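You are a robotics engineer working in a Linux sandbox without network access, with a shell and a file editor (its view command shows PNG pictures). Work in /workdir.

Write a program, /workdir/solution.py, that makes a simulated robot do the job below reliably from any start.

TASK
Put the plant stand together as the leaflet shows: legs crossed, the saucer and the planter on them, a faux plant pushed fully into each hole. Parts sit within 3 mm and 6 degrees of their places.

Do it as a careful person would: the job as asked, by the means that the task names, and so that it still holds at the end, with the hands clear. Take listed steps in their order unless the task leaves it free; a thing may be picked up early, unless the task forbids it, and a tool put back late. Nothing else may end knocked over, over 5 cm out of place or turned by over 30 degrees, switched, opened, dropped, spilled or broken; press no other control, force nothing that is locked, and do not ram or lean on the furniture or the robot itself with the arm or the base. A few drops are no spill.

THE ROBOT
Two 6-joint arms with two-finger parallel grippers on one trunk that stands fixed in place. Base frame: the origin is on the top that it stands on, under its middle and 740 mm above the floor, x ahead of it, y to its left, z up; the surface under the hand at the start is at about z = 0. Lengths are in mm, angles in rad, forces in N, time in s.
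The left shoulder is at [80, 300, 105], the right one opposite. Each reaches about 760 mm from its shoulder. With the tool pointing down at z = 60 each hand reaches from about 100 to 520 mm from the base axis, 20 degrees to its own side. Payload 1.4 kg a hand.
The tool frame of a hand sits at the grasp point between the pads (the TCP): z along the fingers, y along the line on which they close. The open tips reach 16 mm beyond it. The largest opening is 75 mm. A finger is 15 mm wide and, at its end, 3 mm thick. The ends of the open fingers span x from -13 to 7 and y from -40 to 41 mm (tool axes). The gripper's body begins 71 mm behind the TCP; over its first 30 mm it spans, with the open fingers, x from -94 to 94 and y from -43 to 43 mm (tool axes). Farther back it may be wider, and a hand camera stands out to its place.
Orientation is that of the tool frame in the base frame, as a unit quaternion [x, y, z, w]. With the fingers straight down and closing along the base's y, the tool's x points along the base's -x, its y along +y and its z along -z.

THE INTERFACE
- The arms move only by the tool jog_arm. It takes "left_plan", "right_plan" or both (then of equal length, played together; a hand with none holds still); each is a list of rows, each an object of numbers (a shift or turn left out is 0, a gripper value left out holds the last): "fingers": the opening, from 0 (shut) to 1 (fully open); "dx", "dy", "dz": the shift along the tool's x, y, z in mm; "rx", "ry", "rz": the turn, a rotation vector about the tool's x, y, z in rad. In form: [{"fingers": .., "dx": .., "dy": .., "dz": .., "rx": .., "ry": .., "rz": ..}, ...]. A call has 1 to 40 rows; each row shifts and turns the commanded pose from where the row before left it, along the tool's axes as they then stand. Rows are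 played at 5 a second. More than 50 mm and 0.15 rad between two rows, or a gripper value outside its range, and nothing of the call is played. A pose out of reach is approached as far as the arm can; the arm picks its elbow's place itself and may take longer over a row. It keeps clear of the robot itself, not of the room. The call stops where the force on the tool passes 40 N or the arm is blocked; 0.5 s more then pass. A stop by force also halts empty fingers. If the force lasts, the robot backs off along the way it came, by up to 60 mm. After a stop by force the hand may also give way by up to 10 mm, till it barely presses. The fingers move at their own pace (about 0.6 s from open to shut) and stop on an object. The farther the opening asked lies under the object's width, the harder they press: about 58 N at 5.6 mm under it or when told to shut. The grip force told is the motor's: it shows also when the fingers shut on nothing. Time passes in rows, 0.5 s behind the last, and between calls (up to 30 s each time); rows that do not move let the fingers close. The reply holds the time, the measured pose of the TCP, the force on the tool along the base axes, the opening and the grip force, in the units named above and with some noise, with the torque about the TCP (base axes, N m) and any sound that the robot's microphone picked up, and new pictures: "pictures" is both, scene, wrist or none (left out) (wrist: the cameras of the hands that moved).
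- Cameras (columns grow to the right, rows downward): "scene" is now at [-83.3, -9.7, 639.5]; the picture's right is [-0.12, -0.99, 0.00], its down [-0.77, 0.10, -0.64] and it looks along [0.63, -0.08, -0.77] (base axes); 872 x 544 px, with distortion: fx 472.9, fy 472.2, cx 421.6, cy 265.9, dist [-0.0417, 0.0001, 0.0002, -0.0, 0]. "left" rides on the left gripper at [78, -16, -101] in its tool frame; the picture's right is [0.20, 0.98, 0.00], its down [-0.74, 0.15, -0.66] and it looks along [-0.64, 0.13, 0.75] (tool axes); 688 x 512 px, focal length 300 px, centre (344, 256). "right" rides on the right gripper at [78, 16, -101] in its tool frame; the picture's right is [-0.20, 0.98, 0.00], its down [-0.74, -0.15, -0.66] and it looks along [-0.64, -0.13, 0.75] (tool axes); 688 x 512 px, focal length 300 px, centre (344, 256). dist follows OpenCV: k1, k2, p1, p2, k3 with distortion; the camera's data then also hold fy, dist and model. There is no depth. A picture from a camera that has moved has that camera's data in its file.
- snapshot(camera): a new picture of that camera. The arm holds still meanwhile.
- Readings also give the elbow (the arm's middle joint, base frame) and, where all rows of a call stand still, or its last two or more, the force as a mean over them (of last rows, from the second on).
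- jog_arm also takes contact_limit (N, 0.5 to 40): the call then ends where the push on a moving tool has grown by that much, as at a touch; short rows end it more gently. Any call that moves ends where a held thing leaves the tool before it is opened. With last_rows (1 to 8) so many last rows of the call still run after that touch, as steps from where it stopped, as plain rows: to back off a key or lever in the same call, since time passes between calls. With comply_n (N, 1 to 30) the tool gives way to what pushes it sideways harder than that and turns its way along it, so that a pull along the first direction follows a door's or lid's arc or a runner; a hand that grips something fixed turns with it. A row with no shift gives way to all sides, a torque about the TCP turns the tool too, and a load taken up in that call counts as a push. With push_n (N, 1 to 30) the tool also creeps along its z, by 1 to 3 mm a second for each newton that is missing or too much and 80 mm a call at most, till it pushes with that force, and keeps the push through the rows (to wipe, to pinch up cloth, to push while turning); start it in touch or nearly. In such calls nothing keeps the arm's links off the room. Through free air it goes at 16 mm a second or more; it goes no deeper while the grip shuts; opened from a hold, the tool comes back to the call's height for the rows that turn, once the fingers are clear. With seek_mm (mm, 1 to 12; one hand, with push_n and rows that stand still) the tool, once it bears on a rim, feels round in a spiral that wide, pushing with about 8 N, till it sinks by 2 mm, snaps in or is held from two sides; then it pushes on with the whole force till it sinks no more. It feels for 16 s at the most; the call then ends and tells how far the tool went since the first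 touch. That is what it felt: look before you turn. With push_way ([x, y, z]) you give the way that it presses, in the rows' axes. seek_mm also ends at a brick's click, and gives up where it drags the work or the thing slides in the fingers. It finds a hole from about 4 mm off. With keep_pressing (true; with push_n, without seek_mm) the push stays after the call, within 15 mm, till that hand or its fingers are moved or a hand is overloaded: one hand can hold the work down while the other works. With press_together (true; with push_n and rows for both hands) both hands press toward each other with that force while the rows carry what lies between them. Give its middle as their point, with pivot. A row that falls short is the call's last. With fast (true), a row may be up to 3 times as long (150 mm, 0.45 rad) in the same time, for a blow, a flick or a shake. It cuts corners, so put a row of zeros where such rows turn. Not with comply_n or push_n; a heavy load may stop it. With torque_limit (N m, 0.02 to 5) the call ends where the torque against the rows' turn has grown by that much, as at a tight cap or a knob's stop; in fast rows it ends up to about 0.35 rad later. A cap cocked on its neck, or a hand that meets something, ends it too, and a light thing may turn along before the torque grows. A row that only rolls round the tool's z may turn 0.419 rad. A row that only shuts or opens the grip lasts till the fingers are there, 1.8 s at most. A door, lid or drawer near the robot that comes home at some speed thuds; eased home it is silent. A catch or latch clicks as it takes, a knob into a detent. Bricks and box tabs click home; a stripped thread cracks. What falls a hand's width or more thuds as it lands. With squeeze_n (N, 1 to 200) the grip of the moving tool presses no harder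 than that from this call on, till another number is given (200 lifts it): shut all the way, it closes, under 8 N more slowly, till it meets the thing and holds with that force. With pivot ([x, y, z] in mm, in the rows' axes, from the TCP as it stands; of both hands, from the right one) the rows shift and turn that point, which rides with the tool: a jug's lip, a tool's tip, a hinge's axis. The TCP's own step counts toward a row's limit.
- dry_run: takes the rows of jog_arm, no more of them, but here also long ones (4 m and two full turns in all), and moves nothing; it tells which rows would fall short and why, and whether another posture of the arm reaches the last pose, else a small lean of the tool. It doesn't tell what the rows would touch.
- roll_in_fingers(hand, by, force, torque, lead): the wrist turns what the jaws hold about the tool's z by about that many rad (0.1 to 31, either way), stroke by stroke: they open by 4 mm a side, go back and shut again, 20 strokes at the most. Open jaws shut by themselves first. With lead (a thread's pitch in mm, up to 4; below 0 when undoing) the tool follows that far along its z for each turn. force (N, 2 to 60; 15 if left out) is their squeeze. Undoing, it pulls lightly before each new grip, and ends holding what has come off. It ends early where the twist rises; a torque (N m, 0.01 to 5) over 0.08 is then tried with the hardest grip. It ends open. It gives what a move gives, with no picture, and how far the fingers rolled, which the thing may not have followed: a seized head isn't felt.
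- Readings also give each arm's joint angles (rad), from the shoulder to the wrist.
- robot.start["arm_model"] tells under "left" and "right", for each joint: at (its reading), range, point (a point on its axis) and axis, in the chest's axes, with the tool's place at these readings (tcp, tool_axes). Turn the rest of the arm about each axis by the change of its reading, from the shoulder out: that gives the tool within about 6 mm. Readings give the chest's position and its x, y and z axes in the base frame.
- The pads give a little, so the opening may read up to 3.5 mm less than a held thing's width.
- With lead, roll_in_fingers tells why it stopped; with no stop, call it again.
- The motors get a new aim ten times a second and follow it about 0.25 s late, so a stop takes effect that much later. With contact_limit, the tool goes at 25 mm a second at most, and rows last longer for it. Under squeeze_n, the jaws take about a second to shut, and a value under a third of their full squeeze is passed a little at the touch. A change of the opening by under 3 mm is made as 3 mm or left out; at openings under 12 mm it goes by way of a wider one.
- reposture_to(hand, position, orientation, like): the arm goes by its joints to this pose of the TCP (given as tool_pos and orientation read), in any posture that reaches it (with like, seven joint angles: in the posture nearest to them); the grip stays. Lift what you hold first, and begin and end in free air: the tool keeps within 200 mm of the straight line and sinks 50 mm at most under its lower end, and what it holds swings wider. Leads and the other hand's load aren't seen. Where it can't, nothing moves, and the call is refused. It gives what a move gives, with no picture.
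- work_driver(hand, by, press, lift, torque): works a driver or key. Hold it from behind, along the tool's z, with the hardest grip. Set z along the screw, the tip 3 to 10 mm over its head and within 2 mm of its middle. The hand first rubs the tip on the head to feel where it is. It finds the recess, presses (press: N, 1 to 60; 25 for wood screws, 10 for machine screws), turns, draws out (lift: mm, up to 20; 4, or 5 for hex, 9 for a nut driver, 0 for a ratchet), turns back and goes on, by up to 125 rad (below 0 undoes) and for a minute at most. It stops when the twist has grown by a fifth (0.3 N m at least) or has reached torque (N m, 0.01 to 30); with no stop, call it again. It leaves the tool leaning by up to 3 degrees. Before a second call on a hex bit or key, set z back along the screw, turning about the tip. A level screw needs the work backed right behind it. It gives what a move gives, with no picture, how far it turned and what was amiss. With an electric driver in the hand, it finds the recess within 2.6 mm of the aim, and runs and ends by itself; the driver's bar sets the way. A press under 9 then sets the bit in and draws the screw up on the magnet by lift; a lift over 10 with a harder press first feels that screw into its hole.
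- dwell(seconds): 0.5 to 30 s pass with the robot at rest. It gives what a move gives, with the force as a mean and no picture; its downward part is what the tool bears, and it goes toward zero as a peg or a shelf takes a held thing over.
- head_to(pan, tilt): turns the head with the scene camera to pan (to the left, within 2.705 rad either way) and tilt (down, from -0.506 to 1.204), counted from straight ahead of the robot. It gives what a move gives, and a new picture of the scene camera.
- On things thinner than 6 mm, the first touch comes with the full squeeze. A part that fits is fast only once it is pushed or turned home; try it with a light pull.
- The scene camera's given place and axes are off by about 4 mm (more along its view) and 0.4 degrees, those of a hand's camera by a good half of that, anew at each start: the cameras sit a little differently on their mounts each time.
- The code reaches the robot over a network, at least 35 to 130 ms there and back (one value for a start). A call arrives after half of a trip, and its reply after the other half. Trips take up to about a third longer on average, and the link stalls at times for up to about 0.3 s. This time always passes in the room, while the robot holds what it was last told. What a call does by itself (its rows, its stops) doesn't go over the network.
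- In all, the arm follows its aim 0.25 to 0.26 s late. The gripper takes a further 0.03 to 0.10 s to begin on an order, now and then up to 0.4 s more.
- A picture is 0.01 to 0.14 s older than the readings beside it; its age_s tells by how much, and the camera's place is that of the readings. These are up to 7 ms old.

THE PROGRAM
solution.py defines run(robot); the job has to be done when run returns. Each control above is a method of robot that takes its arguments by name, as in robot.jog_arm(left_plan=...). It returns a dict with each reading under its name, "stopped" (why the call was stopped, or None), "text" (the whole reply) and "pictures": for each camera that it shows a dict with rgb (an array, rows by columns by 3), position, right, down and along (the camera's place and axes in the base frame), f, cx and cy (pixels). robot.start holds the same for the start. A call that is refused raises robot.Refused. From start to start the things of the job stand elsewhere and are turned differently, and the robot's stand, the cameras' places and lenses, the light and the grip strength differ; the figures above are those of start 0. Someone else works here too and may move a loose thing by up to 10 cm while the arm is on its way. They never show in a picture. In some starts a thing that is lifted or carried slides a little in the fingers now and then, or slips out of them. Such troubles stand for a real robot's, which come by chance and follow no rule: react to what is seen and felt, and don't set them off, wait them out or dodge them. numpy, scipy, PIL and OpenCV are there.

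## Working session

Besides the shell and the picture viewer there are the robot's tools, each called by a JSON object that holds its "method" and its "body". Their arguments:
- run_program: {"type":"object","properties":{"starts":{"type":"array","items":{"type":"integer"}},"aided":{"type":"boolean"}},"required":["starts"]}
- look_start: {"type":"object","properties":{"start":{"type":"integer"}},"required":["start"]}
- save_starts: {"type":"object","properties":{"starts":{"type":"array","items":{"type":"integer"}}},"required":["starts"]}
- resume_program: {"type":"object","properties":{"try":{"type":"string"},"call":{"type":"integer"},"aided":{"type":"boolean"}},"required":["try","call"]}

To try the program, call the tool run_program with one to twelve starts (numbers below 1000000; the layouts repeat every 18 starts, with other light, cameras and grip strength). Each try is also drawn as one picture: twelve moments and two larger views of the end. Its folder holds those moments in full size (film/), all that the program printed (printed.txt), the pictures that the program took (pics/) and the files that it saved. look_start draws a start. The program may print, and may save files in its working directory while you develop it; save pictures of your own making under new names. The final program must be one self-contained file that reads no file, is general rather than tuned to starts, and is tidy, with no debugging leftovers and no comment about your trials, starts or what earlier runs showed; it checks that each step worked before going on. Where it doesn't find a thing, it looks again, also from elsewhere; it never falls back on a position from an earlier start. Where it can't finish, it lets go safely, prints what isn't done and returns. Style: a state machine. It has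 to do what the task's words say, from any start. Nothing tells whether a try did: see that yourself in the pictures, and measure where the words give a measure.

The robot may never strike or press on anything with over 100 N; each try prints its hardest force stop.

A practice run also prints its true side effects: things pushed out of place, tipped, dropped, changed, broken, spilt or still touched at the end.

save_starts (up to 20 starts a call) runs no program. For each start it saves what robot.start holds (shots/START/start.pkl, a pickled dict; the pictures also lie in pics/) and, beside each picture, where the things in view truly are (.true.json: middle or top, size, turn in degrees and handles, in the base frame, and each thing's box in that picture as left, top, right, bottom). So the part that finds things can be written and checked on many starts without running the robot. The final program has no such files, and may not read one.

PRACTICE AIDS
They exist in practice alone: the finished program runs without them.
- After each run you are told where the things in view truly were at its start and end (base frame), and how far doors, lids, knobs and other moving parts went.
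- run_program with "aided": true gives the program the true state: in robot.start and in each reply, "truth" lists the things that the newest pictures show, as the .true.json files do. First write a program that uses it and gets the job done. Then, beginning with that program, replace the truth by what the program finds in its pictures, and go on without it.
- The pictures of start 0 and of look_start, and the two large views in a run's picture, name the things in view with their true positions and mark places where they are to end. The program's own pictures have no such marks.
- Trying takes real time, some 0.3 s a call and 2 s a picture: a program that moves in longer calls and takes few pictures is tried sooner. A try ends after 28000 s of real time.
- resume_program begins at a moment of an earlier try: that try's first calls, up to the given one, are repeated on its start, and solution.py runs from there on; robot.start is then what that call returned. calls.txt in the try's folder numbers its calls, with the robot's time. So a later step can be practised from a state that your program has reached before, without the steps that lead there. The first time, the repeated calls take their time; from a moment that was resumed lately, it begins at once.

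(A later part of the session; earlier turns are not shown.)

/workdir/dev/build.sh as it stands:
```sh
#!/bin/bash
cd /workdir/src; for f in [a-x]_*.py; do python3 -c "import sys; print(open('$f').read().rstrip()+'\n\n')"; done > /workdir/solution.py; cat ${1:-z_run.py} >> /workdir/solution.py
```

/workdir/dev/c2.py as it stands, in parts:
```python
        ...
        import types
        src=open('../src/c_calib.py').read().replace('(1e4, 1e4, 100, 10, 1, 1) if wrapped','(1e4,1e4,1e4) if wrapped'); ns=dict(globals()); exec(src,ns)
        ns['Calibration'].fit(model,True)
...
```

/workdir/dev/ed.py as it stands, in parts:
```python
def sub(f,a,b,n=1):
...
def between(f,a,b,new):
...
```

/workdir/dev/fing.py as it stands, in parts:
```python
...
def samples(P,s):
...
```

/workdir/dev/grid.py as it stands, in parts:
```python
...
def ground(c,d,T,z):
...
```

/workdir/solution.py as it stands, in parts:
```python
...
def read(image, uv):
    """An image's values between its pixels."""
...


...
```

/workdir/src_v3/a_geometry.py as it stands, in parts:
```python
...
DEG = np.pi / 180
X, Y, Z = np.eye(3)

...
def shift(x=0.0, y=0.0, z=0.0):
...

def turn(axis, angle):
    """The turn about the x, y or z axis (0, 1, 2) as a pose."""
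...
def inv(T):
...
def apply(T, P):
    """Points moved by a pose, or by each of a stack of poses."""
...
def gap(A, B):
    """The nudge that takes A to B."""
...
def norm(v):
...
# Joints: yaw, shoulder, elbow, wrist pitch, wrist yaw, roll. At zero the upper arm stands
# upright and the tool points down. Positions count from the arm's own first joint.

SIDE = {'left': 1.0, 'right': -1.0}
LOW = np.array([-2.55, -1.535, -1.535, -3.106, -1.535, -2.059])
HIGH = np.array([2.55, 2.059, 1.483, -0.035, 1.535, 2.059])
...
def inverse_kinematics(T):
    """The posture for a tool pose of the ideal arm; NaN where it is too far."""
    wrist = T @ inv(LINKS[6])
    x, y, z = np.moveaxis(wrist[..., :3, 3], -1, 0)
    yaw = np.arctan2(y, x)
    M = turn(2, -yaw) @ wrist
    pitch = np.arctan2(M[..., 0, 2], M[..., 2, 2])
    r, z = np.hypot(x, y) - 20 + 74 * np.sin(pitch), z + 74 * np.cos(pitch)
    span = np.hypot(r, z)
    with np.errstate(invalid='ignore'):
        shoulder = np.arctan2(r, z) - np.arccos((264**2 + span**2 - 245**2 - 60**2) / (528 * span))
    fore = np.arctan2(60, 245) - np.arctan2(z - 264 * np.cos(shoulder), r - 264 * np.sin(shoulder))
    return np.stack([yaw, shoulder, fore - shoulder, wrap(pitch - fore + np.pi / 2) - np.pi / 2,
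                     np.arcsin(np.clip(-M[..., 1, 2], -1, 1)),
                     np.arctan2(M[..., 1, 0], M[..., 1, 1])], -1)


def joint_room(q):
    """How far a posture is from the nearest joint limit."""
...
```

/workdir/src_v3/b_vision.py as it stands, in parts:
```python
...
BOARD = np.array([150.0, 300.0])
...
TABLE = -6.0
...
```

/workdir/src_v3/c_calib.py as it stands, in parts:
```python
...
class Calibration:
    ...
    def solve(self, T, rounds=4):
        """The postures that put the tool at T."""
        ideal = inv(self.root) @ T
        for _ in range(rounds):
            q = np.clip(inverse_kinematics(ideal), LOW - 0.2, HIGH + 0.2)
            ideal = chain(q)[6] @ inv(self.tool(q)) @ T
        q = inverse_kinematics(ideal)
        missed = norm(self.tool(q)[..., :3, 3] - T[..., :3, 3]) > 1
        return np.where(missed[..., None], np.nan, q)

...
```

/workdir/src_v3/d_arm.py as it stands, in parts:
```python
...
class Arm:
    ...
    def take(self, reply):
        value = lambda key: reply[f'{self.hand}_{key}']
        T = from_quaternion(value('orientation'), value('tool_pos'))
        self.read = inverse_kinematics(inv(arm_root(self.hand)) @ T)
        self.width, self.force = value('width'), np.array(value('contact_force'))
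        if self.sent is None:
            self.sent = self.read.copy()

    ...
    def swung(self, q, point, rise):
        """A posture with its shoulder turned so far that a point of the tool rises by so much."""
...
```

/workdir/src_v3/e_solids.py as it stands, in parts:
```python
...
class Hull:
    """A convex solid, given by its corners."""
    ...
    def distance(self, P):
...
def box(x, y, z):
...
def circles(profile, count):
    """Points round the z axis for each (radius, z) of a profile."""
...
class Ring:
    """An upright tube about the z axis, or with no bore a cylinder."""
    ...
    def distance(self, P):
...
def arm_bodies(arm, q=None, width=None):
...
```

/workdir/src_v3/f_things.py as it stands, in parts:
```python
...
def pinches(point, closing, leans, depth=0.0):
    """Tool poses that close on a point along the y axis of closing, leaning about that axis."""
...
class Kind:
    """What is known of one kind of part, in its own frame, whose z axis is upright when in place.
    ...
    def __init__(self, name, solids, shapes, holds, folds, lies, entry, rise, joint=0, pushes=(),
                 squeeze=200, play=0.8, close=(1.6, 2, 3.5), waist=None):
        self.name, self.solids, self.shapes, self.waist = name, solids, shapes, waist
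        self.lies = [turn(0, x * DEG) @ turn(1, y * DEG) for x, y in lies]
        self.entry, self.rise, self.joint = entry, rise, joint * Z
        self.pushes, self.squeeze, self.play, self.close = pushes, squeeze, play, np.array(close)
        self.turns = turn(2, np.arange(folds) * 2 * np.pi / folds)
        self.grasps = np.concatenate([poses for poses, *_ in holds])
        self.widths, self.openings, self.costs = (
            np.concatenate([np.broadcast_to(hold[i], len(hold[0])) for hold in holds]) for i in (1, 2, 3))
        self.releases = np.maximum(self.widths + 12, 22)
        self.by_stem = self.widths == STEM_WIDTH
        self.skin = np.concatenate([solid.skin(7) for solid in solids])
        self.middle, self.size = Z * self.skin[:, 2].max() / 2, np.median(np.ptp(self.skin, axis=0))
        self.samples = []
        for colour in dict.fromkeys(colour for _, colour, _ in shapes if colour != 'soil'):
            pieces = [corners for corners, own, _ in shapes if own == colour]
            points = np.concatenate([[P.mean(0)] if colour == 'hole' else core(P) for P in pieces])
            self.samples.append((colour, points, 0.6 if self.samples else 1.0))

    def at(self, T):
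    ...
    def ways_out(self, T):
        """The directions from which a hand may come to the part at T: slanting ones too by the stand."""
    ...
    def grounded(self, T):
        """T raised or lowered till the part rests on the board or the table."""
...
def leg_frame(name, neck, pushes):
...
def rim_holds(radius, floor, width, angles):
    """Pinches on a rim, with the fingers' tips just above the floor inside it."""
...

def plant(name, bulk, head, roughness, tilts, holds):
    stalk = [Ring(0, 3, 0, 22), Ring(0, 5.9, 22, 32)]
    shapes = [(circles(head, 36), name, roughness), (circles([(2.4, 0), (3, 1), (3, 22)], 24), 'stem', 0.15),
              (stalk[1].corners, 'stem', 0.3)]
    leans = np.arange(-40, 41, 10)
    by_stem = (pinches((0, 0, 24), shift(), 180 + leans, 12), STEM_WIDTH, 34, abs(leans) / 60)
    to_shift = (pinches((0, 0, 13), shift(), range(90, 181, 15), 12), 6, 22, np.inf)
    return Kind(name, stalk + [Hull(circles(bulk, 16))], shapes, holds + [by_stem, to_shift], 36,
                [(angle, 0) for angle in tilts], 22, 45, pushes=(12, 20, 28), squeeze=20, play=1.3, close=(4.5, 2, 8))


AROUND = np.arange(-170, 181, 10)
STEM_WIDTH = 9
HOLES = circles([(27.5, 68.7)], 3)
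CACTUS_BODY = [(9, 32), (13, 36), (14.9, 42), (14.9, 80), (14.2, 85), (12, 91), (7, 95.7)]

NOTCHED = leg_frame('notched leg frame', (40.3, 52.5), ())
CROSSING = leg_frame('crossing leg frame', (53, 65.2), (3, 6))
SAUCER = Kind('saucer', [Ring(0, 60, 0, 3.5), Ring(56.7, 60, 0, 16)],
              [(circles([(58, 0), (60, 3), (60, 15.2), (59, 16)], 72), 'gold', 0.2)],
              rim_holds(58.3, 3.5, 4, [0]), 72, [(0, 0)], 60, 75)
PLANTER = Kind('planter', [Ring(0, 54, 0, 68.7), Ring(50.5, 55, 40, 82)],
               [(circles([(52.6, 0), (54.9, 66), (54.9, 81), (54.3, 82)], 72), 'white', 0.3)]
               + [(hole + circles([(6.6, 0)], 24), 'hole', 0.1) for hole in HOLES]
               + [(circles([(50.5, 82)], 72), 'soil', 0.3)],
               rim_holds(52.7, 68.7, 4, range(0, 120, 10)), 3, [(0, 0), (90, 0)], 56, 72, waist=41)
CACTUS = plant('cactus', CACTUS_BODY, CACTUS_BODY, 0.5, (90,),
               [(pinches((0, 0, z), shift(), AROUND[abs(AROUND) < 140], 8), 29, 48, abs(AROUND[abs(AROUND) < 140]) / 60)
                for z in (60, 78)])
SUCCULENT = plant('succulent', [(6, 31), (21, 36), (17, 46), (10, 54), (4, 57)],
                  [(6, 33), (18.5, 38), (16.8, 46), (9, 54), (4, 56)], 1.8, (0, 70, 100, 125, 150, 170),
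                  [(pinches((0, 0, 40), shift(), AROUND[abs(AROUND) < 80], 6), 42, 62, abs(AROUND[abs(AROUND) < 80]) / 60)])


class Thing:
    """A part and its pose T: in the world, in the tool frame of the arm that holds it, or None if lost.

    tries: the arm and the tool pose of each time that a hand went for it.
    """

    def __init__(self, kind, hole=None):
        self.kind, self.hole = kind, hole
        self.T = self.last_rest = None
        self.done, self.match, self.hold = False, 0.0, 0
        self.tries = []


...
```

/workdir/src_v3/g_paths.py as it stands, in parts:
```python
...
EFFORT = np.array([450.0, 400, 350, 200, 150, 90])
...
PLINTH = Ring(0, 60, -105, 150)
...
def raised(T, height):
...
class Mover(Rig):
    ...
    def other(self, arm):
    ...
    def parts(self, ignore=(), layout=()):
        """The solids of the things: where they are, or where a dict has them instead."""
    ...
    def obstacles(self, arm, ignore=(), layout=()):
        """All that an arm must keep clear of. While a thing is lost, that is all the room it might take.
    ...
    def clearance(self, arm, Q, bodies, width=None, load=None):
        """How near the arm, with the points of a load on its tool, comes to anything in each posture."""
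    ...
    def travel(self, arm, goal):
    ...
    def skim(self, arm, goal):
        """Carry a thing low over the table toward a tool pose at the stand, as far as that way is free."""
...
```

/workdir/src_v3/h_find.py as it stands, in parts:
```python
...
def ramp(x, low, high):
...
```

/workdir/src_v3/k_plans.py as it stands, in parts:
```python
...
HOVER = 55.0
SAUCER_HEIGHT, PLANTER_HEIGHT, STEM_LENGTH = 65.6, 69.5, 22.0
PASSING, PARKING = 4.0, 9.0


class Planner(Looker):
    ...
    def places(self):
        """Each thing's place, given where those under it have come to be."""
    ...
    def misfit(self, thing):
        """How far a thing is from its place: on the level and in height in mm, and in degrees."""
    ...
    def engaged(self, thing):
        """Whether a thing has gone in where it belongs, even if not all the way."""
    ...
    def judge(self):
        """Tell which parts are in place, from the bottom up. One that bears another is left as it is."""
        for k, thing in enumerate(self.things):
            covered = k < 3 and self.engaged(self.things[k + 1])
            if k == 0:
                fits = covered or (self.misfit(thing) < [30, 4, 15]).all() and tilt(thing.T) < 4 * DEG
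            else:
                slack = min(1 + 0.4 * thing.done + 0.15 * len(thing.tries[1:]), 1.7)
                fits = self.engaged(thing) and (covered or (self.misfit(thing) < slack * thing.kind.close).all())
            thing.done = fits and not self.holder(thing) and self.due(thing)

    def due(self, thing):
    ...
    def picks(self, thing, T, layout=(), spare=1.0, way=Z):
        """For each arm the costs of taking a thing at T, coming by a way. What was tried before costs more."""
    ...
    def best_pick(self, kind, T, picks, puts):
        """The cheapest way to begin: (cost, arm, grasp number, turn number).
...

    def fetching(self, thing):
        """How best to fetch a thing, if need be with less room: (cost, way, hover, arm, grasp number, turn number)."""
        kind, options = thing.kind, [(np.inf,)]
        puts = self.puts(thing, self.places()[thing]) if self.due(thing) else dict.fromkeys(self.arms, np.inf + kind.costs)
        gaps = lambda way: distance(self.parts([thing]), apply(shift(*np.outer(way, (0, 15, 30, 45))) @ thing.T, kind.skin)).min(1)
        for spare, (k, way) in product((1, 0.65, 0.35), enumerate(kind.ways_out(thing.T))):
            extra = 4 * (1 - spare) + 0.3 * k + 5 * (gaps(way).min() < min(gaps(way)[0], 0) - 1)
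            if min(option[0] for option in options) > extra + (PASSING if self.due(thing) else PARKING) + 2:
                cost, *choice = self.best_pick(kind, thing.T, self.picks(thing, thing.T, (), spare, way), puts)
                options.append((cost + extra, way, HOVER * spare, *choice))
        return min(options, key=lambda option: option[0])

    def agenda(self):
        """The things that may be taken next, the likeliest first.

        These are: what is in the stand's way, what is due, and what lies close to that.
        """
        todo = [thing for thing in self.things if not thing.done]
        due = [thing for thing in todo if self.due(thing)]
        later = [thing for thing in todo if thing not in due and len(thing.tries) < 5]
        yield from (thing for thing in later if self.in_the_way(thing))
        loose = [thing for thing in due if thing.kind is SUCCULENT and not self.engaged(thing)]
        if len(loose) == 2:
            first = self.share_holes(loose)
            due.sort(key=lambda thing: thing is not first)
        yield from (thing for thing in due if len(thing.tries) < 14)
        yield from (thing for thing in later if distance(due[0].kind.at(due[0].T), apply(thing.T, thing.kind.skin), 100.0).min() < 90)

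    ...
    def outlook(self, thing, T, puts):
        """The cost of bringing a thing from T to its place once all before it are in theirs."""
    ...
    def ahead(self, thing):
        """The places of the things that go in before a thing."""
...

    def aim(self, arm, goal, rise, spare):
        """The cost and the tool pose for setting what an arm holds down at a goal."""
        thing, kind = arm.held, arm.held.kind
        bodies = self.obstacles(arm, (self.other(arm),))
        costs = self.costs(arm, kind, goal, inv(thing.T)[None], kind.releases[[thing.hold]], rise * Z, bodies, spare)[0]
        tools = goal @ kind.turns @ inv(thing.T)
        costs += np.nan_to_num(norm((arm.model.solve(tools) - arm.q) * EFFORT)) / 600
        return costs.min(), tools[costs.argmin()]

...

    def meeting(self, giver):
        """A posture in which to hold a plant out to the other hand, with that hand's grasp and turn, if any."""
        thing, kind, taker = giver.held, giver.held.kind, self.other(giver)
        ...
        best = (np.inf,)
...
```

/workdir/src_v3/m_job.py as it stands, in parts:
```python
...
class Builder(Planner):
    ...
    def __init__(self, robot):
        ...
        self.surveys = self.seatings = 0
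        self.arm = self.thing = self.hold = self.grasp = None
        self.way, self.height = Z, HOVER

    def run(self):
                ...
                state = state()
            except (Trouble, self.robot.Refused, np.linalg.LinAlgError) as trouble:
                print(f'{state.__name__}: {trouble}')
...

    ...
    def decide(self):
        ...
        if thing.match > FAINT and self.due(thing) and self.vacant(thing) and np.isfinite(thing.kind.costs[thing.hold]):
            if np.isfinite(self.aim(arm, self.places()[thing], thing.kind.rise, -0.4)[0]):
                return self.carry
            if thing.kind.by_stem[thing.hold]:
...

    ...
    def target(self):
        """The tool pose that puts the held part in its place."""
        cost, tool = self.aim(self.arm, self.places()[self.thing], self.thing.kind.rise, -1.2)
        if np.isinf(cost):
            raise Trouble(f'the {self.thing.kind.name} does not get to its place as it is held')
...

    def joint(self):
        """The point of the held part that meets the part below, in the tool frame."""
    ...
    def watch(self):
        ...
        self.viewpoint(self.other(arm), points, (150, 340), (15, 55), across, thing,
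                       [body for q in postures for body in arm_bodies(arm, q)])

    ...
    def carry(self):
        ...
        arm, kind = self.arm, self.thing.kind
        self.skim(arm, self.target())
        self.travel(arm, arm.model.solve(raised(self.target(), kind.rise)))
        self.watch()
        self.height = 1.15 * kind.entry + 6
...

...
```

```bash
cd /workdir/dev; cat > e11.py <<'E'
from ed import *
sub('a_geometry.py',"LOW = np.array([-2.55, -1.535, -1.535, -3.106, -1.535, -2.059])","LOW = np.array([-2.55, -1.535, -1.27, -3.106, -1.535, -2.059])")
sub('a_geometry.py',"# upright and the tool points down. Positions count from the arm's own first joint.","# upright and the tool points down. Positions count from the arm's own first joint.\n# The elbow's range ends a little before the arm is stretched straight.")
sub('a_geometry.py','"""The posture for a tool pose of the ideal arm; NaN where it is too far."""','"""The posture for a tool pose of the ideal arm; stretched out where it is too far."""')
sub('a_geometry.py',"""    with np.errstate(invalid='ignore'):
        shoulder = np.arctan2(r, z) - np.arccos((264**2 + span**2 - 245**2 - 60**2) / (528 * span))
""","""    shoulder = np.arctan2(r, z) - np.arccos(np.clip((264**2 + span**2 - 245**2 - 60**2) / (528 * span), -1, 1))
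""")
sub('c_calib.py','"""The postures that put the tool at T."""','"""The postures that put the tool at T; NaN where it is out of reach."""')
between('k_plans.py',"    def aim(self","    def meeting",'''    def aim(self, arm, goal, rise, spare, leeway=np.pi):
        """The cost and the tool pose for setting what an arm holds down at a goal, turning it by no more than leeway."""
        thing, kind = arm.held, arm.held.kind
        bodies = self.obstacles(arm, (self.other(arm),))
        costs = self.costs(arm, kind, goal, inv(thing.T)[None], kind.releases[[thing.hold]], rise * Z, bodies, spare)[0]
        tools = goal @ kind.turns @ inv(thing.T)
        costs += np.nan_to_num(norm((arm.model.solve(tools) - arm.q) * EFFORT)) / 600
        costs[[norm(gap(arm.T, tool)[:3]) > leeway for tool in tools]] = np.inf
        return costs.min(), tools[costs.argmin()]

    def free_spots(self, thing, rests):
        """Yield poses at which a thing could rest, each with a cost: roomy ones first, the board's cheapest."""
        kind = thing.kind
        taken = (self.fixtures + self.parts([thing]) + self.parts([thing], self.ahead(thing))
                 + [(PLINTH, arm.model.root) for arm in self.arms])
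        for k in range(4000):
            T = shift(*self.random.uniform([-250, -380], [200, 380])) @ turn(2, self.random.uniform(-np.pi, np.pi))
            T = kind.grounded(T @ rests[k % len(rests)] @ shift(*-kind.middle))
            P = apply(T, kind.skin)
            inside = (BOARD - abs(P[:, :2])).min(1)
            cost = 0 if inside.min() > 10 else 1.5 if inside.max() < -10 else 3
            if ((not cost or k % 3 == 0 and (cost < 3 or k > 1500)) and norm(P[:, :2]).min() > 110
                    and distance(taken, P, 30.0).min() > (28 if k < 1500 else 15)):
                yield T, cost

    def parking(self, arm):
        """A tool pose that sets the held thing down on a free spot from which it goes on well."""
        thing, kind, options = arm.held, arm.held.kind, []
        puts = self.puts(thing, self.places()[thing], self.ahead(thing))
        for rests in (kind.rests(thing.last_rest), kind.lies[:1 + (kind is SUCCULENT)]):
            for T, extra in islice(self.free_spots(thing, rests), 250):
                cost, tool = self.aim(arm, T, HOVER, 0.3)
                if np.isfinite(cost):
                    options.append((extra + cost + min(self.outlook(thing, T, puts), 30), tool))
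                if len(options) > 70 or len(options) > 8 and min(cost for cost, _ in options) < PASSING:
                    break
            if options:
                return min(options, key=lambda option: option[0])[1]
        return thing.last_rest @ inv(thing.T)

''')
sub('k_plans.py',"""                slack = min(1 + 0.4 * thing.done + 0.15 * len(thing.tries[1:]), 1.7)
                fits = self.engaged(thing) and (covered or (self.misfit(thing) < slack * thing.kind.close).all())
""","""                slack = min(1 + 0.4 * thing.done + 0.15 * len(thing.tries[1:]), 1.7)
                limit = np.maximum(slack * thing.kind.close, thing.done * TOLERANCE)
                fits = self.engaged(thing) and (covered or (self.misfit(thing) < limit).all())
""")
sub('k_plans.py',"PASSING, PARKING = 4.0, 9.0","PASSING, PARKING = 4.0, 9.0\nTOLERANCE = np.array([3.0, 3.0, 5.5])")
sub('m_job.py',"except (Trouble, self.robot.Refused, np.linalg.LinAlgError) as trouble:","except Exception as trouble:")
sub('m_job.py',"self.arm = self.thing = self.hold = self.grasp = None","self.arm = self.thing = self.hold = self.grasp = self.goal = None")
sub('m_job.py',"""            if np.isfinite(self.aim(arm, self.places()[thing], thing.kind.rise, -0.4)[0]):
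""","""            cost, self.goal = self.aim(arm, self.places()[thing], thing.kind.rise, -0.4)
            if np.isfinite(cost):
""")
sub('m_job.py','''        """The tool pose that puts the held part in its place."""
        cost, tool = self.aim(self.arm, self.places()[self.thing], self.thing.kind.rise, -1.2)
''','''        """The tool pose, near the present one, that puts the held part in its place."""
        cost, tool = self.aim(self.arm, self.places()[self.thing], 0.45 * self.thing.kind.rise, -1.2, 35 * DEG)
''')
sub('m_job.py',"""        self.skim(arm, self.target())
        self.travel(arm, arm.model.solve(raised(self.target(), kind.rise)))
""","""        self.skim(arm, self.goal)
        self.travel(arm, arm.model.solve(raised(self.goal, kind.rise)))
""")
sub('m_job.py',"""                       [body for q in postures for body in arm_bodies(arm, q)])""","""                       [body for q in postures[joint_room(postures) > -1] for body in arm_bodies(arm, q)])""")
E
python e11.py; export OMP_NUM_THREADS=1 OPENBLAS_NUM_THREADS=1; (python sim.py "range(9)" > o1.txt 2>&1 & python sim.py "range(9,18)" > o2.txt 2>&1; wait); cat o1.txt o2.txt | cut -c1-250
```

```text
The plant stand is put together.
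0 cact:R 80/10 c9.5 | PARK[ -9. 128.] | cros:R 50/50 c0.1 | sauc:L 20/20 c1.6 | plan:L 30/30 c1.1 | succ1:L 30/30 c1.0 | succ2:R 20/20 c0.9 | cact:R 50/40 c2.0 15s
The plant stand is put together.
1 cros:L 60/60 c0.1 | sauc:L 10/10 c1.3 | plan:L 20/20 c1.0 | succ1:L 20/20 c1.0 | succ2:R 30/30 c1.0 | cact:R 60/30 c2.0 8s
The plant stand is put together.
2 cact:L 90/0 c9.3 | PARK[ 39. 148.] | cros:L 60/60 c0.1 | sauc:L 20/20 c1.3 | plan:L 20/20 c1.0 | succ1:L 20/20 c0.8 | succ2:R 30/30 c1.0 | cact:L 90/2 c2.3 12s
The plant stand is put together.
3 cros:L 50/50 c0.1 | sauc:L 20/20 c1.6 | plan:L 20/20 c1.0 | succ1:L 20/20 c0.8 | succ2:R 30/30 c1.0 | cact:R 100/14 c4.0 8s
The plant stand is put together.
4 cros:L 50/50 c0.1 | sauc:L 20/20 c1.6 | plan:L 20/20 c1.0 | succ1:R 180/13 c4.9 | OFFER[ -60. -151.  234.] t81 | succ1:L 20/61 c4.9 | succ2:R 30/30 c1.0 | cact:L 60/30 c1.6 10s
The plant stand is put together.
5 cact:L 90/10 c10.0 | PARK[ 53. 140.] | cros:L 40/40 c0.1 | sauc:L 20/20 c1.3 | plan:L 20/20 c1.0 | succ1:R 180/13 c4.9 | OFFER[-13. -91. 243.] t79 | succ1:L 20/60 c4.9 | succ2:R 50/50 c1.7 | cact:L 40/48 c2.0 13s
The plant stand is put together.
6 cros:L 60/60 c0.1 | sauc:L 20/20 c1.6 | plan:L 20/20 c1.1 | succ1:L 30/30 c1.0 | succ2:R 30/30 c1.0 | cact:R 140/50 c5.6 | OFFER[-132.  -72.  105.] t80 | cact:L 30/50 c5.6 15s
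The plant stand is put together.
7 cact:R 110/20 c9.7 | PARK[-220.   56.] | cros:R 40/40 c0.1 | sauc:R 20/20 c1.6 | plan:L 40/40 c1.2 | succ1:R 10/10 c12.5 | PARK[-119.   94.] | succ2:R 20/20 c0.9 | succ1:L 30/31 c1.0 | cact:R 50/37 c1.9 18s
The plant stand is put together.
8 cact:R 90/0 c9.3 | PARK[-219.   57.] | cros:R 60/60 c0.1 | sauc:L 20/20 c1.6 | plan:L 20/20 c1.0 | succ1:R 140/16 c5.7 | OFFER[-121. -104.  147.] t73 | succ1:L 20/92 c5.7 | succ2:R 20/20 c1.0 | cact:R 50/38 c2.0 14s
The plant stand is put together.
9 cact:R 70/20 c9.7 | PARK[115. -39.] | cros:R 40/40 c0.1 | sauc:R 20/20 c1.6 | plan:R 30/30 c1.1 | succ1:L 40/40 c1.5 | succ2:R 20/20 c0.8 | cact:R 50/39 c2.1 15s
The plant stand is put together.
10 cros:L 50/50 c0.1 | sauc:L 20/20 c1.6 | plan:L 20/20 c1.0 | succ1:R 180/13 c5.0 | OFFER[-89. -29. 241.] t82 | succ1:L 20/63 c5.0 | succ2:R 30/30 c1.1 | cact:R 60/30 c2.0 11s
The plant stand is put together.
11 cros:R 50/50 c0.1 | sauc:R 20/20 c1.3 | plan:L 30/30 c1.1 | succ1:L 20/20 c0.9 | succ2:R 20/20 c0.9 | cact:R 80/14 c2.6 10s
The plant stand is put together.
12 cact:L 80/10 c9.6 | PARK[ 118. -123.] | cros:L 60/60 c0.1 | sauc:L 20/20 c1.5 | plan:L 20/20 c1.0 | succ1:L 20/20 c0.8 | succ2:R 30/30 c1.0 | cact:R 60/29 c3.4 14s
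The plant stand is put together.
13 cact:L 90/0 c9.3 | PARK[-44. 139.] | cros:L 60/60 c0.1 | sauc:L 20/20 c1.6 | plan:L 20/20 c1.0 | succ1:L 20/20 c0.8 | succ2:R 30/30 c1.0 | cact:L 50/39 c2.1 12s
The plant stand is put together.
14 cros:L 60/60 c0.1 | sauc:L 20/20 c1.6 | plan:L 20/20 c1.0 | succ1:L 20/20 c0.9 | succ2:R 30/30 c1.0 | cact:R 100/14 c4.1 10s
The plant stand is put together.
15 cact:L 90/10 c9.9 | PARK[ 19. 184.] | cros:R 50/50 c0.1 | sauc:L 20/20 c1.3 | plan:L 30/30 c1.1 | succ1:L 20/20 c0.8 | succ2:R 30/30 c1.0 | cact:L 90/2 c2.7 13s
The plant stand is put together.
16 cact:R 90/0 c9.4 | PARK[-188.   18.] | cros:L 50/50 c0.1 | sauc:L 20/20 c1.6 | plan:L 20/20 c1.0 | succ1:L 20/20 c0.8 | succ2:R 30/30 c1.0 | cact:L 50/40 c2.0 17s
The plant stand is put together.
17 cact:L 90/0 c9.3 | PARK[  84. -134.] | cros:L 60/60 c0.1 | sauc:L 20/20 c1.6 | plan:L 20/20 c1.0 | succ1:L 30/30 c1.0 | succ2:R 30/30 c1.0 | cact:R 140/51 c6.4 | OFFER[  48. -280.  110.] t75 | cact:L 30/48 c6.4 19s
```

```bash
cd /workdir/dev; ./build.sh; python - <<'E'
import ast,re,collections
src=open('/workdir/solution.py').read(); t=ast.parse(src)
print(len(src.split('\n')),'lines', len(src),'chars')
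names=collections.Counter(re.findall(r'[A-Za-z_]\w*',src))
defs=set()
for n in ast.walk(t):
    if isinstance(n,(ast.FunctionDef,ast.ClassDef)): defs.add(n.name)
    if isinstance(n,ast.Name) and isinstance(n.ctx,ast.Store): defs.add(n.id)
    if isinstance(n,ast.Attribute) and isinstance(n.ctx,ast.Store): defs.add(n.attr)
    if isinstance(n,ast.alias): defs.add(n.asname or n.name)
    if isinstance(n,ast.arg): defs.add(n.arg)
print('once:',[d for d in defs if names[d]==1])
for f in ast.walk(t):
    if isinstance(f,ast.FunctionDef):
        st={n.id for n in ast.walk(f) if isinstance(n,ast.Name) and isinstance(n.ctx,ast.Store)}|{a.arg for a in f.args.args}
        ld={n.id for n in ast.walk(f) if isinstance(n,ast.Name) and isinstance(n.ctx,ast.Load)}
        if st-ld-{'_','self'}: print(f.name,st-ld)
attrs=collections.Counter(n.attr for n in ast.walk(t) if isinstance(n,ast.Attribute) and isinstance(n.ctx,ast.Load))
print('attr never read',{n.attr for n in ast.walk(t) if isinstance(n,ast.Attribute) and isinstance(n.ctx,ast.Store)}-set(attrs))
E
cd ../src; awk 'length>120{print FILENAME":"FNR": "$0}' *.py
```

```text
2086 lines 105014 chars
once: ['Y', 'X']
__init__ {'share'}
claim {'share'}
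attr never read {'force'}
d_arm.py:117:         plan = [dict(zip(('rx', 'ry', 'rz', 'dx', 'dy', 'dz'), gap(np.eye(4), D).tolist())) for D in inv(T[:-1]) @ T[1:]]
e_solids.py:78:         near = np.flatnonzero((x > low[0]) & (x < high[0]) & (y > low[1]) & (y < high[1]) & (z < high[2]) & (z > low[2]))
f_things.py:79:     return Kind(name, posts + bars, shapes, holds, 2, [(0, 0), (90, 0), (180, 0), (0, 90)], 25, 90, 46, pushes, waist=52.7)
f_things.py:120:                   [(pinches((0, 0, 40), shift(), AROUND[abs(AROUND) < 80], 6), 42, 62, abs(AROUND[abs(AROUND) < 80]) / 60)])
f_things.py:136: GROUND = [(box((-900, 900), (-1200, 1200), (-300, TABLE)), shift()), (box((-150, 150), (-300, 300), (-100, 0)), shift())]
g_paths.py:66:             return np.concatenate([[]] + [self.clearance(arm, Q[k:k + 80], bodies, width, load) for k in range(0, len(Q), 80)])
h_find.py:25:             'succulent': lambda: ramp(lime, 0.1, 0.2) * ramp(red, 0.1, 0.04) * ramp(red, -0.28, -0.18) * ramp(blue, -0.44, -0.36),
h_find.py:159:             masked = cv2.dilate((masked | (norm(ground) > 700) | (ground[..., 0] > 370)).astype(np.uint8), np.ones((2, 2)))
j_eyes.py:162:         unlike = [thing for thing in self.things if all(thing.kind.samples[0][0] != other.kind.samples[0][0] for other in lost)]
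k_plans.py:111:         puts = self.puts(thing, self.places()[thing]) if self.due(thing) else dict.fromkeys(self.arms, np.inf + kind.costs)
k_plans.py:112:         gaps = lambda way: distance(self.parts([thing]), apply(shift(*np.outer(way, (0, 15, 30, 45))) @ thing.T, kind.skin)).min(1)
k_plans.py:134:         yield from (thing for thing in later if distance(due[0].kind.at(due[0].T), apply(thing.T, thing.kind.skin), 100.0).min() < 90)
k_plans.py:177:         """The cost and the tool pose for setting what an arm holds down at a goal, turning it by no more than leeway."""
k_plans.py:223:              @ turn(2, SIDE[taker.hand] * uniform(0.6, 2.5)) @ turn(1, uniform(0.4, 1.5)) @ turn(2, uniform(-np.pi, np.pi)))
m_job.py:183:         return arm.model.tool(arm.swung(arm.model.solve(raised(self.target(), straight)), self.joint(), self.height - straight))
```

```bash
cd /workdir; sed -n 125,250p src/h_find.py; sed -n 60,95p src/e_solids.py
```

```text
                scales.append(0 * offset + np.hypot(0.5, size * np.hypot(roughness, reach / 4)))
                weights.append(ramp(clear, 0.05, 0.4))
                owners.append(0 * offset + i)
        J, error, scale, weight, owner = map(np.concatenate, (rows, errors, scales, weights, owners))
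        step = np.zeros(len(x))
        for _ in range(6):
            W = J.T * 0.3 * weight / scale**2 / (1 + ((error - J @ step) / (2 * scale))**2)**2
            information = W @ J + np.diag(doubts**-2.0)
            step = np.linalg.solve(information, W @ error - x / doubts**2)
        x = x + step
        for item, part in zip(guesses, x.reshape(-1, 6)):
            item.x = part
        for view, start, part in zip(views, starts, x.reshape(-1, 6)[len(guesses):]):
            view.T = nudge(start, part)
    matched = (weight > 0.3) & (abs(error - J @ step) < 2 * scale)
    covariance = np.linalg.inv(information)
    for i, guess in enumerate(guesses):
        guess.visible, guess.covariance = (owner == i).sum(), covariance[6 * i:6 * i + 6, 6 * i:6 * i + 6]
        guess.match = matched[owner == i].sum() / (guess.visible + 10)
    for view, start in zip(views, starts):
        view.T = start
    return x.reshape(-1, 6)[len(guesses):]


class Evidence:
    """For each cell of the space over the table: the share of views that show each colour there."""

    def __init__(self, views, bodies):
        self.views, self.cells = views, np.stack(np.meshgrid(*SPACE, indexing='ij'), -1).astype(np.float32)
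        count = np.full(self.cells.shape[:3], 0.7, np.float32)
        self.shares = {colour: 0 * count for colour in ('wood', 'gold', 'white', 'hole', 'cactus', 'succulent', 'stem')}
        for view in views:
            ground = on_plane(view.rays(view.pixels(8)), view.T, 1.0)
            masked = hidden([*view.robot, *bodies], view.T[:3, 3], ground.reshape(-1, 3)).reshape(ground.shape[:2])
            masked = cv2.dilate((masked | (norm(ground) > 700) | (ground[..., 0] > 370)).astype(np.uint8), np.ones((2, 2)))
            images = {colour: cv2.blur(likeness(colour, view.tints), (3, 3)) for colour in self.shares}
            for i, slab in enumerate(self.cells):
                uv = view.project(slab)
                seen = view.inside(uv)
                seen[seen] = masked[tuple((uv[seen] / 8).astype(int).T[::-1])] == 0
                u, v = np.rint(uv[seen]).astype(int).T
                count[i] += seen
                for colour, image in images.items():
                    self.shares[colour][i][seen] += image[v, u]
        for share in self.shares.values():
            share /= count

    def claim(self, bodies):
        """Take the room of some bodies out of the search."""
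        free = distance(bodies, self.cells, 6.0) > 3
        for share in self.shares.values():
            share *= free

    def candidates(self, kind, turns, grounded, count):
        """The likeliest poses of a part in one of some turns, resting on the ground or caught on the stand."""
        found, (_, ny, nz) = [], self.cells.shape[:3]
        near = uniform_filter(self.shares[kind.samples[0][0]], int(kind.size / CELL * 0.7) | 1).ravel()
        likely = np.argsort(-near)[:300000]
        propped = likely[norm(self.cells.reshape(-1, 3)[likely, :2]) < 120]
        for T in turns @ shift(*-kind.middle):
            level = round((TABLE / 2 - apply(T, kind.skin)[:, 2].min() - SPACE[2][0]) / CELL)
            spots, score = (likely[likely % nz == level] if grounded else propped)[:4000], 1
            for colour, points, weight in kind.samples:
                if colour != 'hole' or grounded and tilt(T) < 0.1:
                    cells = spots[:, None] + np.rint(apply(T, points) / CELL).astype(int) @ [ny * nz, nz, 1]
                    score = score * (self.shares[colour].take(cells, mode='clip').mean(1) + 0.1)**weight
            middles = self.cells.reshape(-1, 3)[spots]
            for _ in range(3 * (len(spots) > 0)):
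                k = np.argmax(score)
                found.append((score[k], shift(*middles[k]) @ T))
                score = score * (norm(middles - middles[k]) > 22)
        best, probe = [], np.r_[[0 * Z, 2 * kind.middle], kind.skin[:1] * (len(kind.turns) == 2)]
        for _, T in sorted(found, key=lambda item: -item[0]):
            if len(best) < count and all(norm(apply(T - other, probe)).max() > 5 + kind.size / 4 for other in best):
                best.append(T)
        return best


def trial_turns(kind, grounded):
    """Groups of turns in which to look for a part, each with the number of candidates to follow up."""
    around = lambda step, folds=1: np.arange(0, 360 / folds, step) * DEG
    if grounded:
        lying = [turn(2, around(8, len(kind.turns) if abs(R[2, 2]) > 0.999 else 1)) @ R for R in kind.lies]
        return [(np.concatenate(group), count) for group, count in ((lying[:1], 2), (lying[1:], 6)) if group]
    tilted = np.concatenate([turn(2, around(22 / max(np.sin(angle), 0.01))) @ turn(0, angle)
                             for angle in around(20)[:5 if kind is SAUCER else 10]])
    return [((tilted[:, None] @ turn(2, around(20 if len(kind.turns) == 2 else 360, 2))).reshape(-1, 4, 4), 16)]


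def refine(kind, T, views, grounded, others):
    """The guess that a rough pose leads to. One that ends inside of others doesn't match."""
    for reaches in ROUNDS[int(kind.size < 60):]:
        T = kind.grounded(T) if grounded else T
        T = turn_to_holes(T, views, others) if kind is PLANTER else T
        guess = Guess(kind, T, shift(*apply(T, kind.middle)), spread(14, [8, 8, 1.5 if grounded else 8]))
        fit_parts(views, [guess], others, reaches)
        T = guess.T
    guess.match *= np.mean(distance(others, apply(T, kind.skin)) < 2) < 0.45
    return guess


def search(kind, evidence, grounded, others):
    """The best fitting guess for a part, or None."""
    best = Guess(kind, shift(), shift(), spread(1, 1))
    for turns, count in trial_turns(kind, grounded):
        for T in evidence.candidates(kind, turns, grounded, count):
            if best.match < 0.8:
                best = max(best, refine(kind, T, evidence.views, grounded, others), key=lambda guess: guess.match)
    if kind.waist and best.match > 0.25:
        flipped = best.T @ shift(z=2 * kind.waist) @ turn(1, np.pi)
        best = max(best, refine(kind, flipped, evidence.views, grounded, others), key=lambda guess: guess.match)
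    return best if best.match > MATCH else None


def turn_to_holes(T, views, bodies):
    """The planter's pose, turned about its axis if the views show its holes elsewhere."""
    poses = T @ turn(2, np.arange(0, 120, 3) * DEG)
    P, dark = apply(poses, HOLES + 0.1 * Z).reshape(-1, 3), 0
    for view in views:
        uv = view.project(P)
        seen = view.inside(uv) & ~hidden([*view.robot, *bodies, *PLANTER.at(T)], view.T[:3, 3], P)
        dark = dark + (seen * (likeness('hole', read(view.tints, uv)) - 0.3)).reshape(-1, 3).sum(1)
    dark = dark + np.roll(dark, 2) + np.roll(dark, -2)
    return poses[dark.argmax()] if dark[0] < 0 and dark.max() > 3 else T
        widest = np.maximum(*(norm(eye[:2] + t[:, None] * d[:, :2]) for t in (enter, leave)))
        return (enter < leave) & (widest > self.bore)

    def skin(self, pitch):
        P = []
        for r in np.linspace(self.radius, self.bore, int((self.radius - self.bore) / pitch) + 1):
            levels = np.linspace(self.bottom, self.top, int((self.top - self.bottom) / pitch) * (r == self.radius) + 2)
            P.append(circles([(r, z) for z in levels], int(2 * np.pi * r / pitch) + 4))
        return np.concatenate(P)


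def distance(bodies, P, reach=25.0):
    """The distance of points from the nearest of some (solid, pose) pairs, as far as reach."""
    flat = P.reshape(-1, 3)
    out, (x, y, z) = np.full(len(flat), reach), np.array(flat.T, np.float32, order='C')
    for solid, T in bodies:
        corners = apply(T, solid.corners)
        low, high = corners.min(0) - reach, corners.max(0) + reach
        near = np.flatnonzero((x > low[0]) & (x < high[0]) & (y > low[1]) & (y < high[1]) & (z < high[2]) & (z > low[2]))
        if len(near):
            out[near] = np.minimum(out[near], solid.distance(apply(inv(T), flat[near])))
    return out.reshape(P.shape[:-1])


def hidden(bodies, eye, P, slack=1.5):
    """Which points some (solid, pose) pairs hide from the eye."""
    P, out = P + slack * unit(eye - P), np.zeros(len(P), bool)
    for solid, T in bodies:
        out |= solid.blocks(apply(inv(T), eye), apply(inv(T), P))
    return out


# A finger by its sections: z, its back edge's x and its thickness.
FINGER_SECTIONS = ((15.4, -6, 2.8), (-14, -29, 7.2), (-36, -56, 17), (-58, -94, 25), (-70, -94, 25))
FINGER = {side: [Hull([(x, side * y, z) for z, back, thick in pair for x in (back, 6.6) for y in (0, thick)])
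                 for pair in zip(FINGER_SECTIONS, FINGER_SECTIONS[1:])] for side in (1, -1)}
```

```bash
cd /workdir/dev; cat > e12.py <<'E'
from ed import *
sub('a_geometry.py',"X, Y, Z = np.eye(3)","Z = np.array([0.0, 0.0, 1.0])")
sub('d_arm.py',"self.width, self.force = value('width'), np.array(value('contact_force'))","self.width = value('width')")
sub('d_arm.py',"""        plan = [dict(zip(('rx', 'ry', 'rz', 'dx', 'dy', 'dz'), gap(np.eye(4), D).tolist())) for D in inv(T[:-1]) @ T[1:]]
""","""        steps = [gap(np.eye(4), step).tolist() for step in inv(T[:-1]) @ T[1:]]
        plan = [dict(zip(('rx', 'ry', 'rz', 'dx', 'dy', 'dz'), step)) for step in steps]
""")
sub('e_solids.py',"""        near = np.flatnonzero((x > low[0]) & (x < high[0]) & (y > low[1]) & (y < high[1]) & (z < high[2]) & (z > low[2]))
""","""        near = np.flatnonzero((x > low[0]) & (x < high[0]) & (y > low[1]) & (y < high[1])
                              & (z > low[2]) & (z < high[2]))
""")
sub('f_things.py',"""    return Kind(name, posts + bars, shapes, holds, 2, [(0, 0), (90, 0), (180, 0), (0, 90)], 25, 90, 46, pushes, waist=52.7)
""","""    return Kind(name, posts + bars, shapes, holds, folds=2, lies=[(0, 0), (90, 0), (180, 0), (0, 90)],
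                entry=25, rise=90, joint=46, pushes=pushes, waist=52.7)
""")
between('f_things.py',"def plant(name","class Thing",'''def plant(name, bulk, head, roughness, tilts, holds):
    stalk = [Ring(0, 3, 0, 22), Ring(0, 5.9, 22, 32)]
    shapes = [(circles(head, 36), name, roughness), (circles([(2.4, 0), (3, 1), (3, 22)], 24), 'stem', 0.15),
              (stalk[1].corners, 'stem', 0.3)]
    leans = np.arange(-40, 41, 10)
    by_stem = (pinches((0, 0, 24), shift(), 180 + leans, 12), STEM_WIDTH, 34, abs(leans) / 60)
    to_shift = (pinches((0, 0, 13), shift(), range(90, 181, 15), 12), 6, 22, np.inf)
    return Kind(name, stalk + [Hull(circles(bulk, 16))], shapes, holds + [by_stem, to_shift],
                folds=36, lies=[(angle, 0) for angle in tilts], entry=22, rise=45,
                pushes=(12, 20, 28), squeeze=20, play=1.3, close=(4.5, 2, 8))


def head_holds(height, most, depth, width, opening):
    """Pinches on a plant's head, leaning by less than most degrees."""
    leans = AROUND[abs(AROUND) < most]
    return pinches((0, 0, height), shift(), leans, depth), width, opening, abs(leans) / 60


AROUND = np.arange(-170, 181, 10)
STEM_WIDTH = 9
HOLES = circles([(27.5, 68.7)], 3)
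CACTUS_BODY = [(9, 32), (13, 36), (14.9, 42), (14.9, 80), (14.2, 85), (12, 91), (7, 95.7)]

NOTCHED = leg_frame('notched leg frame', (40.3, 52.5), ())
CROSSING = leg_frame('crossing leg frame', (53, 65.2), (3, 6))
SAUCER = Kind('saucer', [Ring(0, 60, 0, 3.5), Ring(56.7, 60, 0, 16)],
              [(circles([(58, 0), (60, 3), (60, 15.2), (59, 16)], 72), 'gold', 0.2)],
              rim_holds(58.3, 3.5, 4, [0]), folds=72, lies=[(0, 0)], entry=60, rise=75)
PLANTER = Kind('planter', [Ring(0, 54, 0, 68.7), Ring(50.5, 55, 40, 82)],
               [(circles([(52.6, 0), (54.9, 66), (54.9, 81), (54.3, 82)], 72), 'white', 0.3)]
               + [(hole + circles([(6.6, 0)], 24), 'hole', 0.1) for hole in HOLES]
               + [(circles([(50.5, 82)], 72), 'soil', 0.3)],
               rim_holds(52.7, 68.7, 4, range(0, 120, 10)), folds=3, lies=[(0, 0), (90, 0)],
               entry=56, rise=72, waist=41)
CACTUS = plant('cactus', CACTUS_BODY, CACTUS_BODY, 0.5, (90,), [head_holds(z, 140, 8, 29, 48) for z in (60, 78)])
SUCCULENT = plant('succulent', [(6, 31), (21, 36), (17, 46), (10, 54), (4, 57)],
                  [(6, 33), (18.5, 38), (16.8, 46), (9, 54), (4, 56)], 1.8, (0, 70, 100, 125, 150, 170),
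                  [head_holds(40, 80, 6, 42, 62)])


''')
sub('f_things.py',"""GROUND = [(box((-900, 900), (-1200, 1200), (-300, TABLE)), shift()), (box((-150, 150), (-300, 300), (-100, 0)), shift())]""",
"""GROUND = [(box((-900, 900), (-1200, 1200), (-300, TABLE)), shift()),
          (box((-150, 150), (-300, 300), (-100, 0)), shift())]""")
sub('g_paths.py',"""            return np.concatenate([[]] + [self.clearance(arm, Q[k:k + 80], bodies, width, load) for k in range(0, len(Q), 80)])
""","""            batches = [Q[k:k + 80] for k in range(0, len(Q), 80)]
            return np.concatenate([[]] + [self.clearance(arm, batch, bodies, width, load) for batch in batches])
""")
sub('h_find.py',"""            'succulent': lambda: ramp(lime, 0.1, 0.2) * ramp(red, 0.1, 0.04) * ramp(red, -0.28, -0.18) * ramp(blue, -0.44, -0.36),
""","""            'succulent': lambda: (ramp(lime, 0.1, 0.2) * ramp(red, 0.1, 0.04) * ramp(red, -0.28, -0.18)
                                  * ramp(blue, -0.44, -0.36)),
""")
sub('h_find.py',"""            masked = cv2.dilate((masked | (norm(ground) > 700) | (ground[..., 0] > 370)).astype(np.uint8), np.ones((2, 2)))
""","""            masked |= (norm(ground) > 700) | (ground[..., 0] > 370)
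            masked = cv2.dilate(masked.astype(np.uint8), np.ones((2, 2)))
""")
sub('j_eyes.py',"""        unlike = [thing for thing in self.things if all(thing.kind.samples[0][0] != other.kind.samples[0][0] for other in lost)]
""","""        unlike = [thing for thing in self.things if all(thing.kind.colour != other.kind.colour for other in lost)]
""")
sub('h_find.py',"self.shares[kind.samples[0][0]]","self.shares[kind.colour]")
sub('f_things.py',"        self.samples = []\n","        self.colour, self.samples = shapes[0][1], []\n")
between('k_plans.py',"    def fetching(self","    def agenda(self",'''    def fetching(self, thing):
        """How best to fetch a thing, if need be with less room: (cost, way, hover, arm, grasp number, turn number)."""
        kind, due, options = thing.kind, self.due(thing), [(np.inf,)]
        puts = self.puts(thing, self.places()[thing]) if due else dict.fromkeys(self.arms, np.inf + kind.costs)
        for spare, (k, way) in product((1, 0.65, 0.35), enumerate(kind.ways_out(thing.T))):
            poses = shift(*np.outer(way, (0, 15, 30, 45))) @ thing.T
            gaps = distance(self.parts([thing]), apply(poses, kind.skin)).min(1)
            extra = 4 * (1 - spare) + 0.3 * k + 5 * (gaps.min() < min(gaps[0], 0) - 1)
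            if min(option[0] for option in options) > extra + (PASSING if due else PARKING) + 2:
                cost, *choice = self.best_pick(kind, thing.T, self.picks(thing, thing.T, (), spare, way), puts)
                options.append((cost + extra, way, HOVER * spare, *choice))
        return min(options, key=lambda option: option[0])

''')
sub('k_plans.py',"""        yield from (thing for thing in later if distance(due[0].kind.at(due[0].T), apply(thing.T, thing.kind.skin), 100.0).min() < 90)
""","""        for thing in later:
            if distance(due[0].kind.at(due[0].T), apply(thing.T, thing.kind.skin), 100.0).min() < 90:
                yield thing
""")
sub('k_plans.py','''"""The cost and the tool pose for setting what an arm holds down at a goal, turning it by no more than leeway."""''','''"""The cost and the tool pose for setting an arm's load down at a goal, turning by no more than leeway."""''')
sub('k_plans.py',"""             @ turn(2, SIDE[taker.hand] * uniform(0.6, 2.5)) @ turn(1, uniform(0.4, 1.5)) @ turn(2, uniform(-np.pi, np.pi)))
""","""             @ turn(2, SIDE[taker.hand] * uniform(0.6, 2.5)) @ turn(1, uniform(0.4, 1.5))
             @ turn(2, uniform(-np.pi, np.pi)))
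""")
sub('m_job.py',"""        return arm.model.tool(arm.swung(arm.model.solve(raised(self.target(), straight)), self.joint(), self.height - straight))
""","""        posture = arm.model.solve(raised(self.target(), straight))
        return arm.model.tool(arm.swung(posture, self.joint(), self.height - straight))
""")
E
python e12.py; cd ../src; awk 'length>120{print FILENAME":"FNR": "$0}' *.py; grep -n "\bX\b\|\bY\b" *.py | head; head -5 a_geometry.py; cd ../dev;  export OMP_NUM_THREADS=1 OPENBLAS_NUM_THREADS=1; python sim.py "[4,7]" & python v6.py 023:0 023:3:20 021:11:20 2>&1 | tail -12; wait; ./build.sh ../dev/logrun.py
```

```text
from functools import lru_cache
from itertools import islice, permutations, product

import cv2
import numpy as np
The plant stand is put together.
4 cros:L 50/50 c0.1 | sauc:L 20/20 c1.6 | plan:L 20/20 c1.0 | succ1:R 180/13 c4.9 | OFFER[ -60. -151.  234.] t81 | succ1:L 20/61 c4.9 | succ2:R 30/30 c1.0 | cact:L 60/30 c1.6 9s
The plant stand is put together.
7 cact:R 110/20 c9.7 | PARK[-220.   56.] | cros:R 40/40 c0.1 | sauc:R 20/20 c1.6 | plan:L 40/40 c1.2 | succ1:R 10/10 c12.5 | PARK[-119.   94.] | succ2:R 20/20 c0.9 | succ1:L 30/31 c1.0 | cact:R 50/37 c1.9 15s
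023:0 notc 0.4 | cros 0.7 | sauc 0.5 | plan 0.4 | succ 1.2 | succ 1.5 | cact 0.5 12s 302 MB
023:3:20 plan 0.6 15s 312 MB
021:11:20 plan 2.0 4s 312 MB
```

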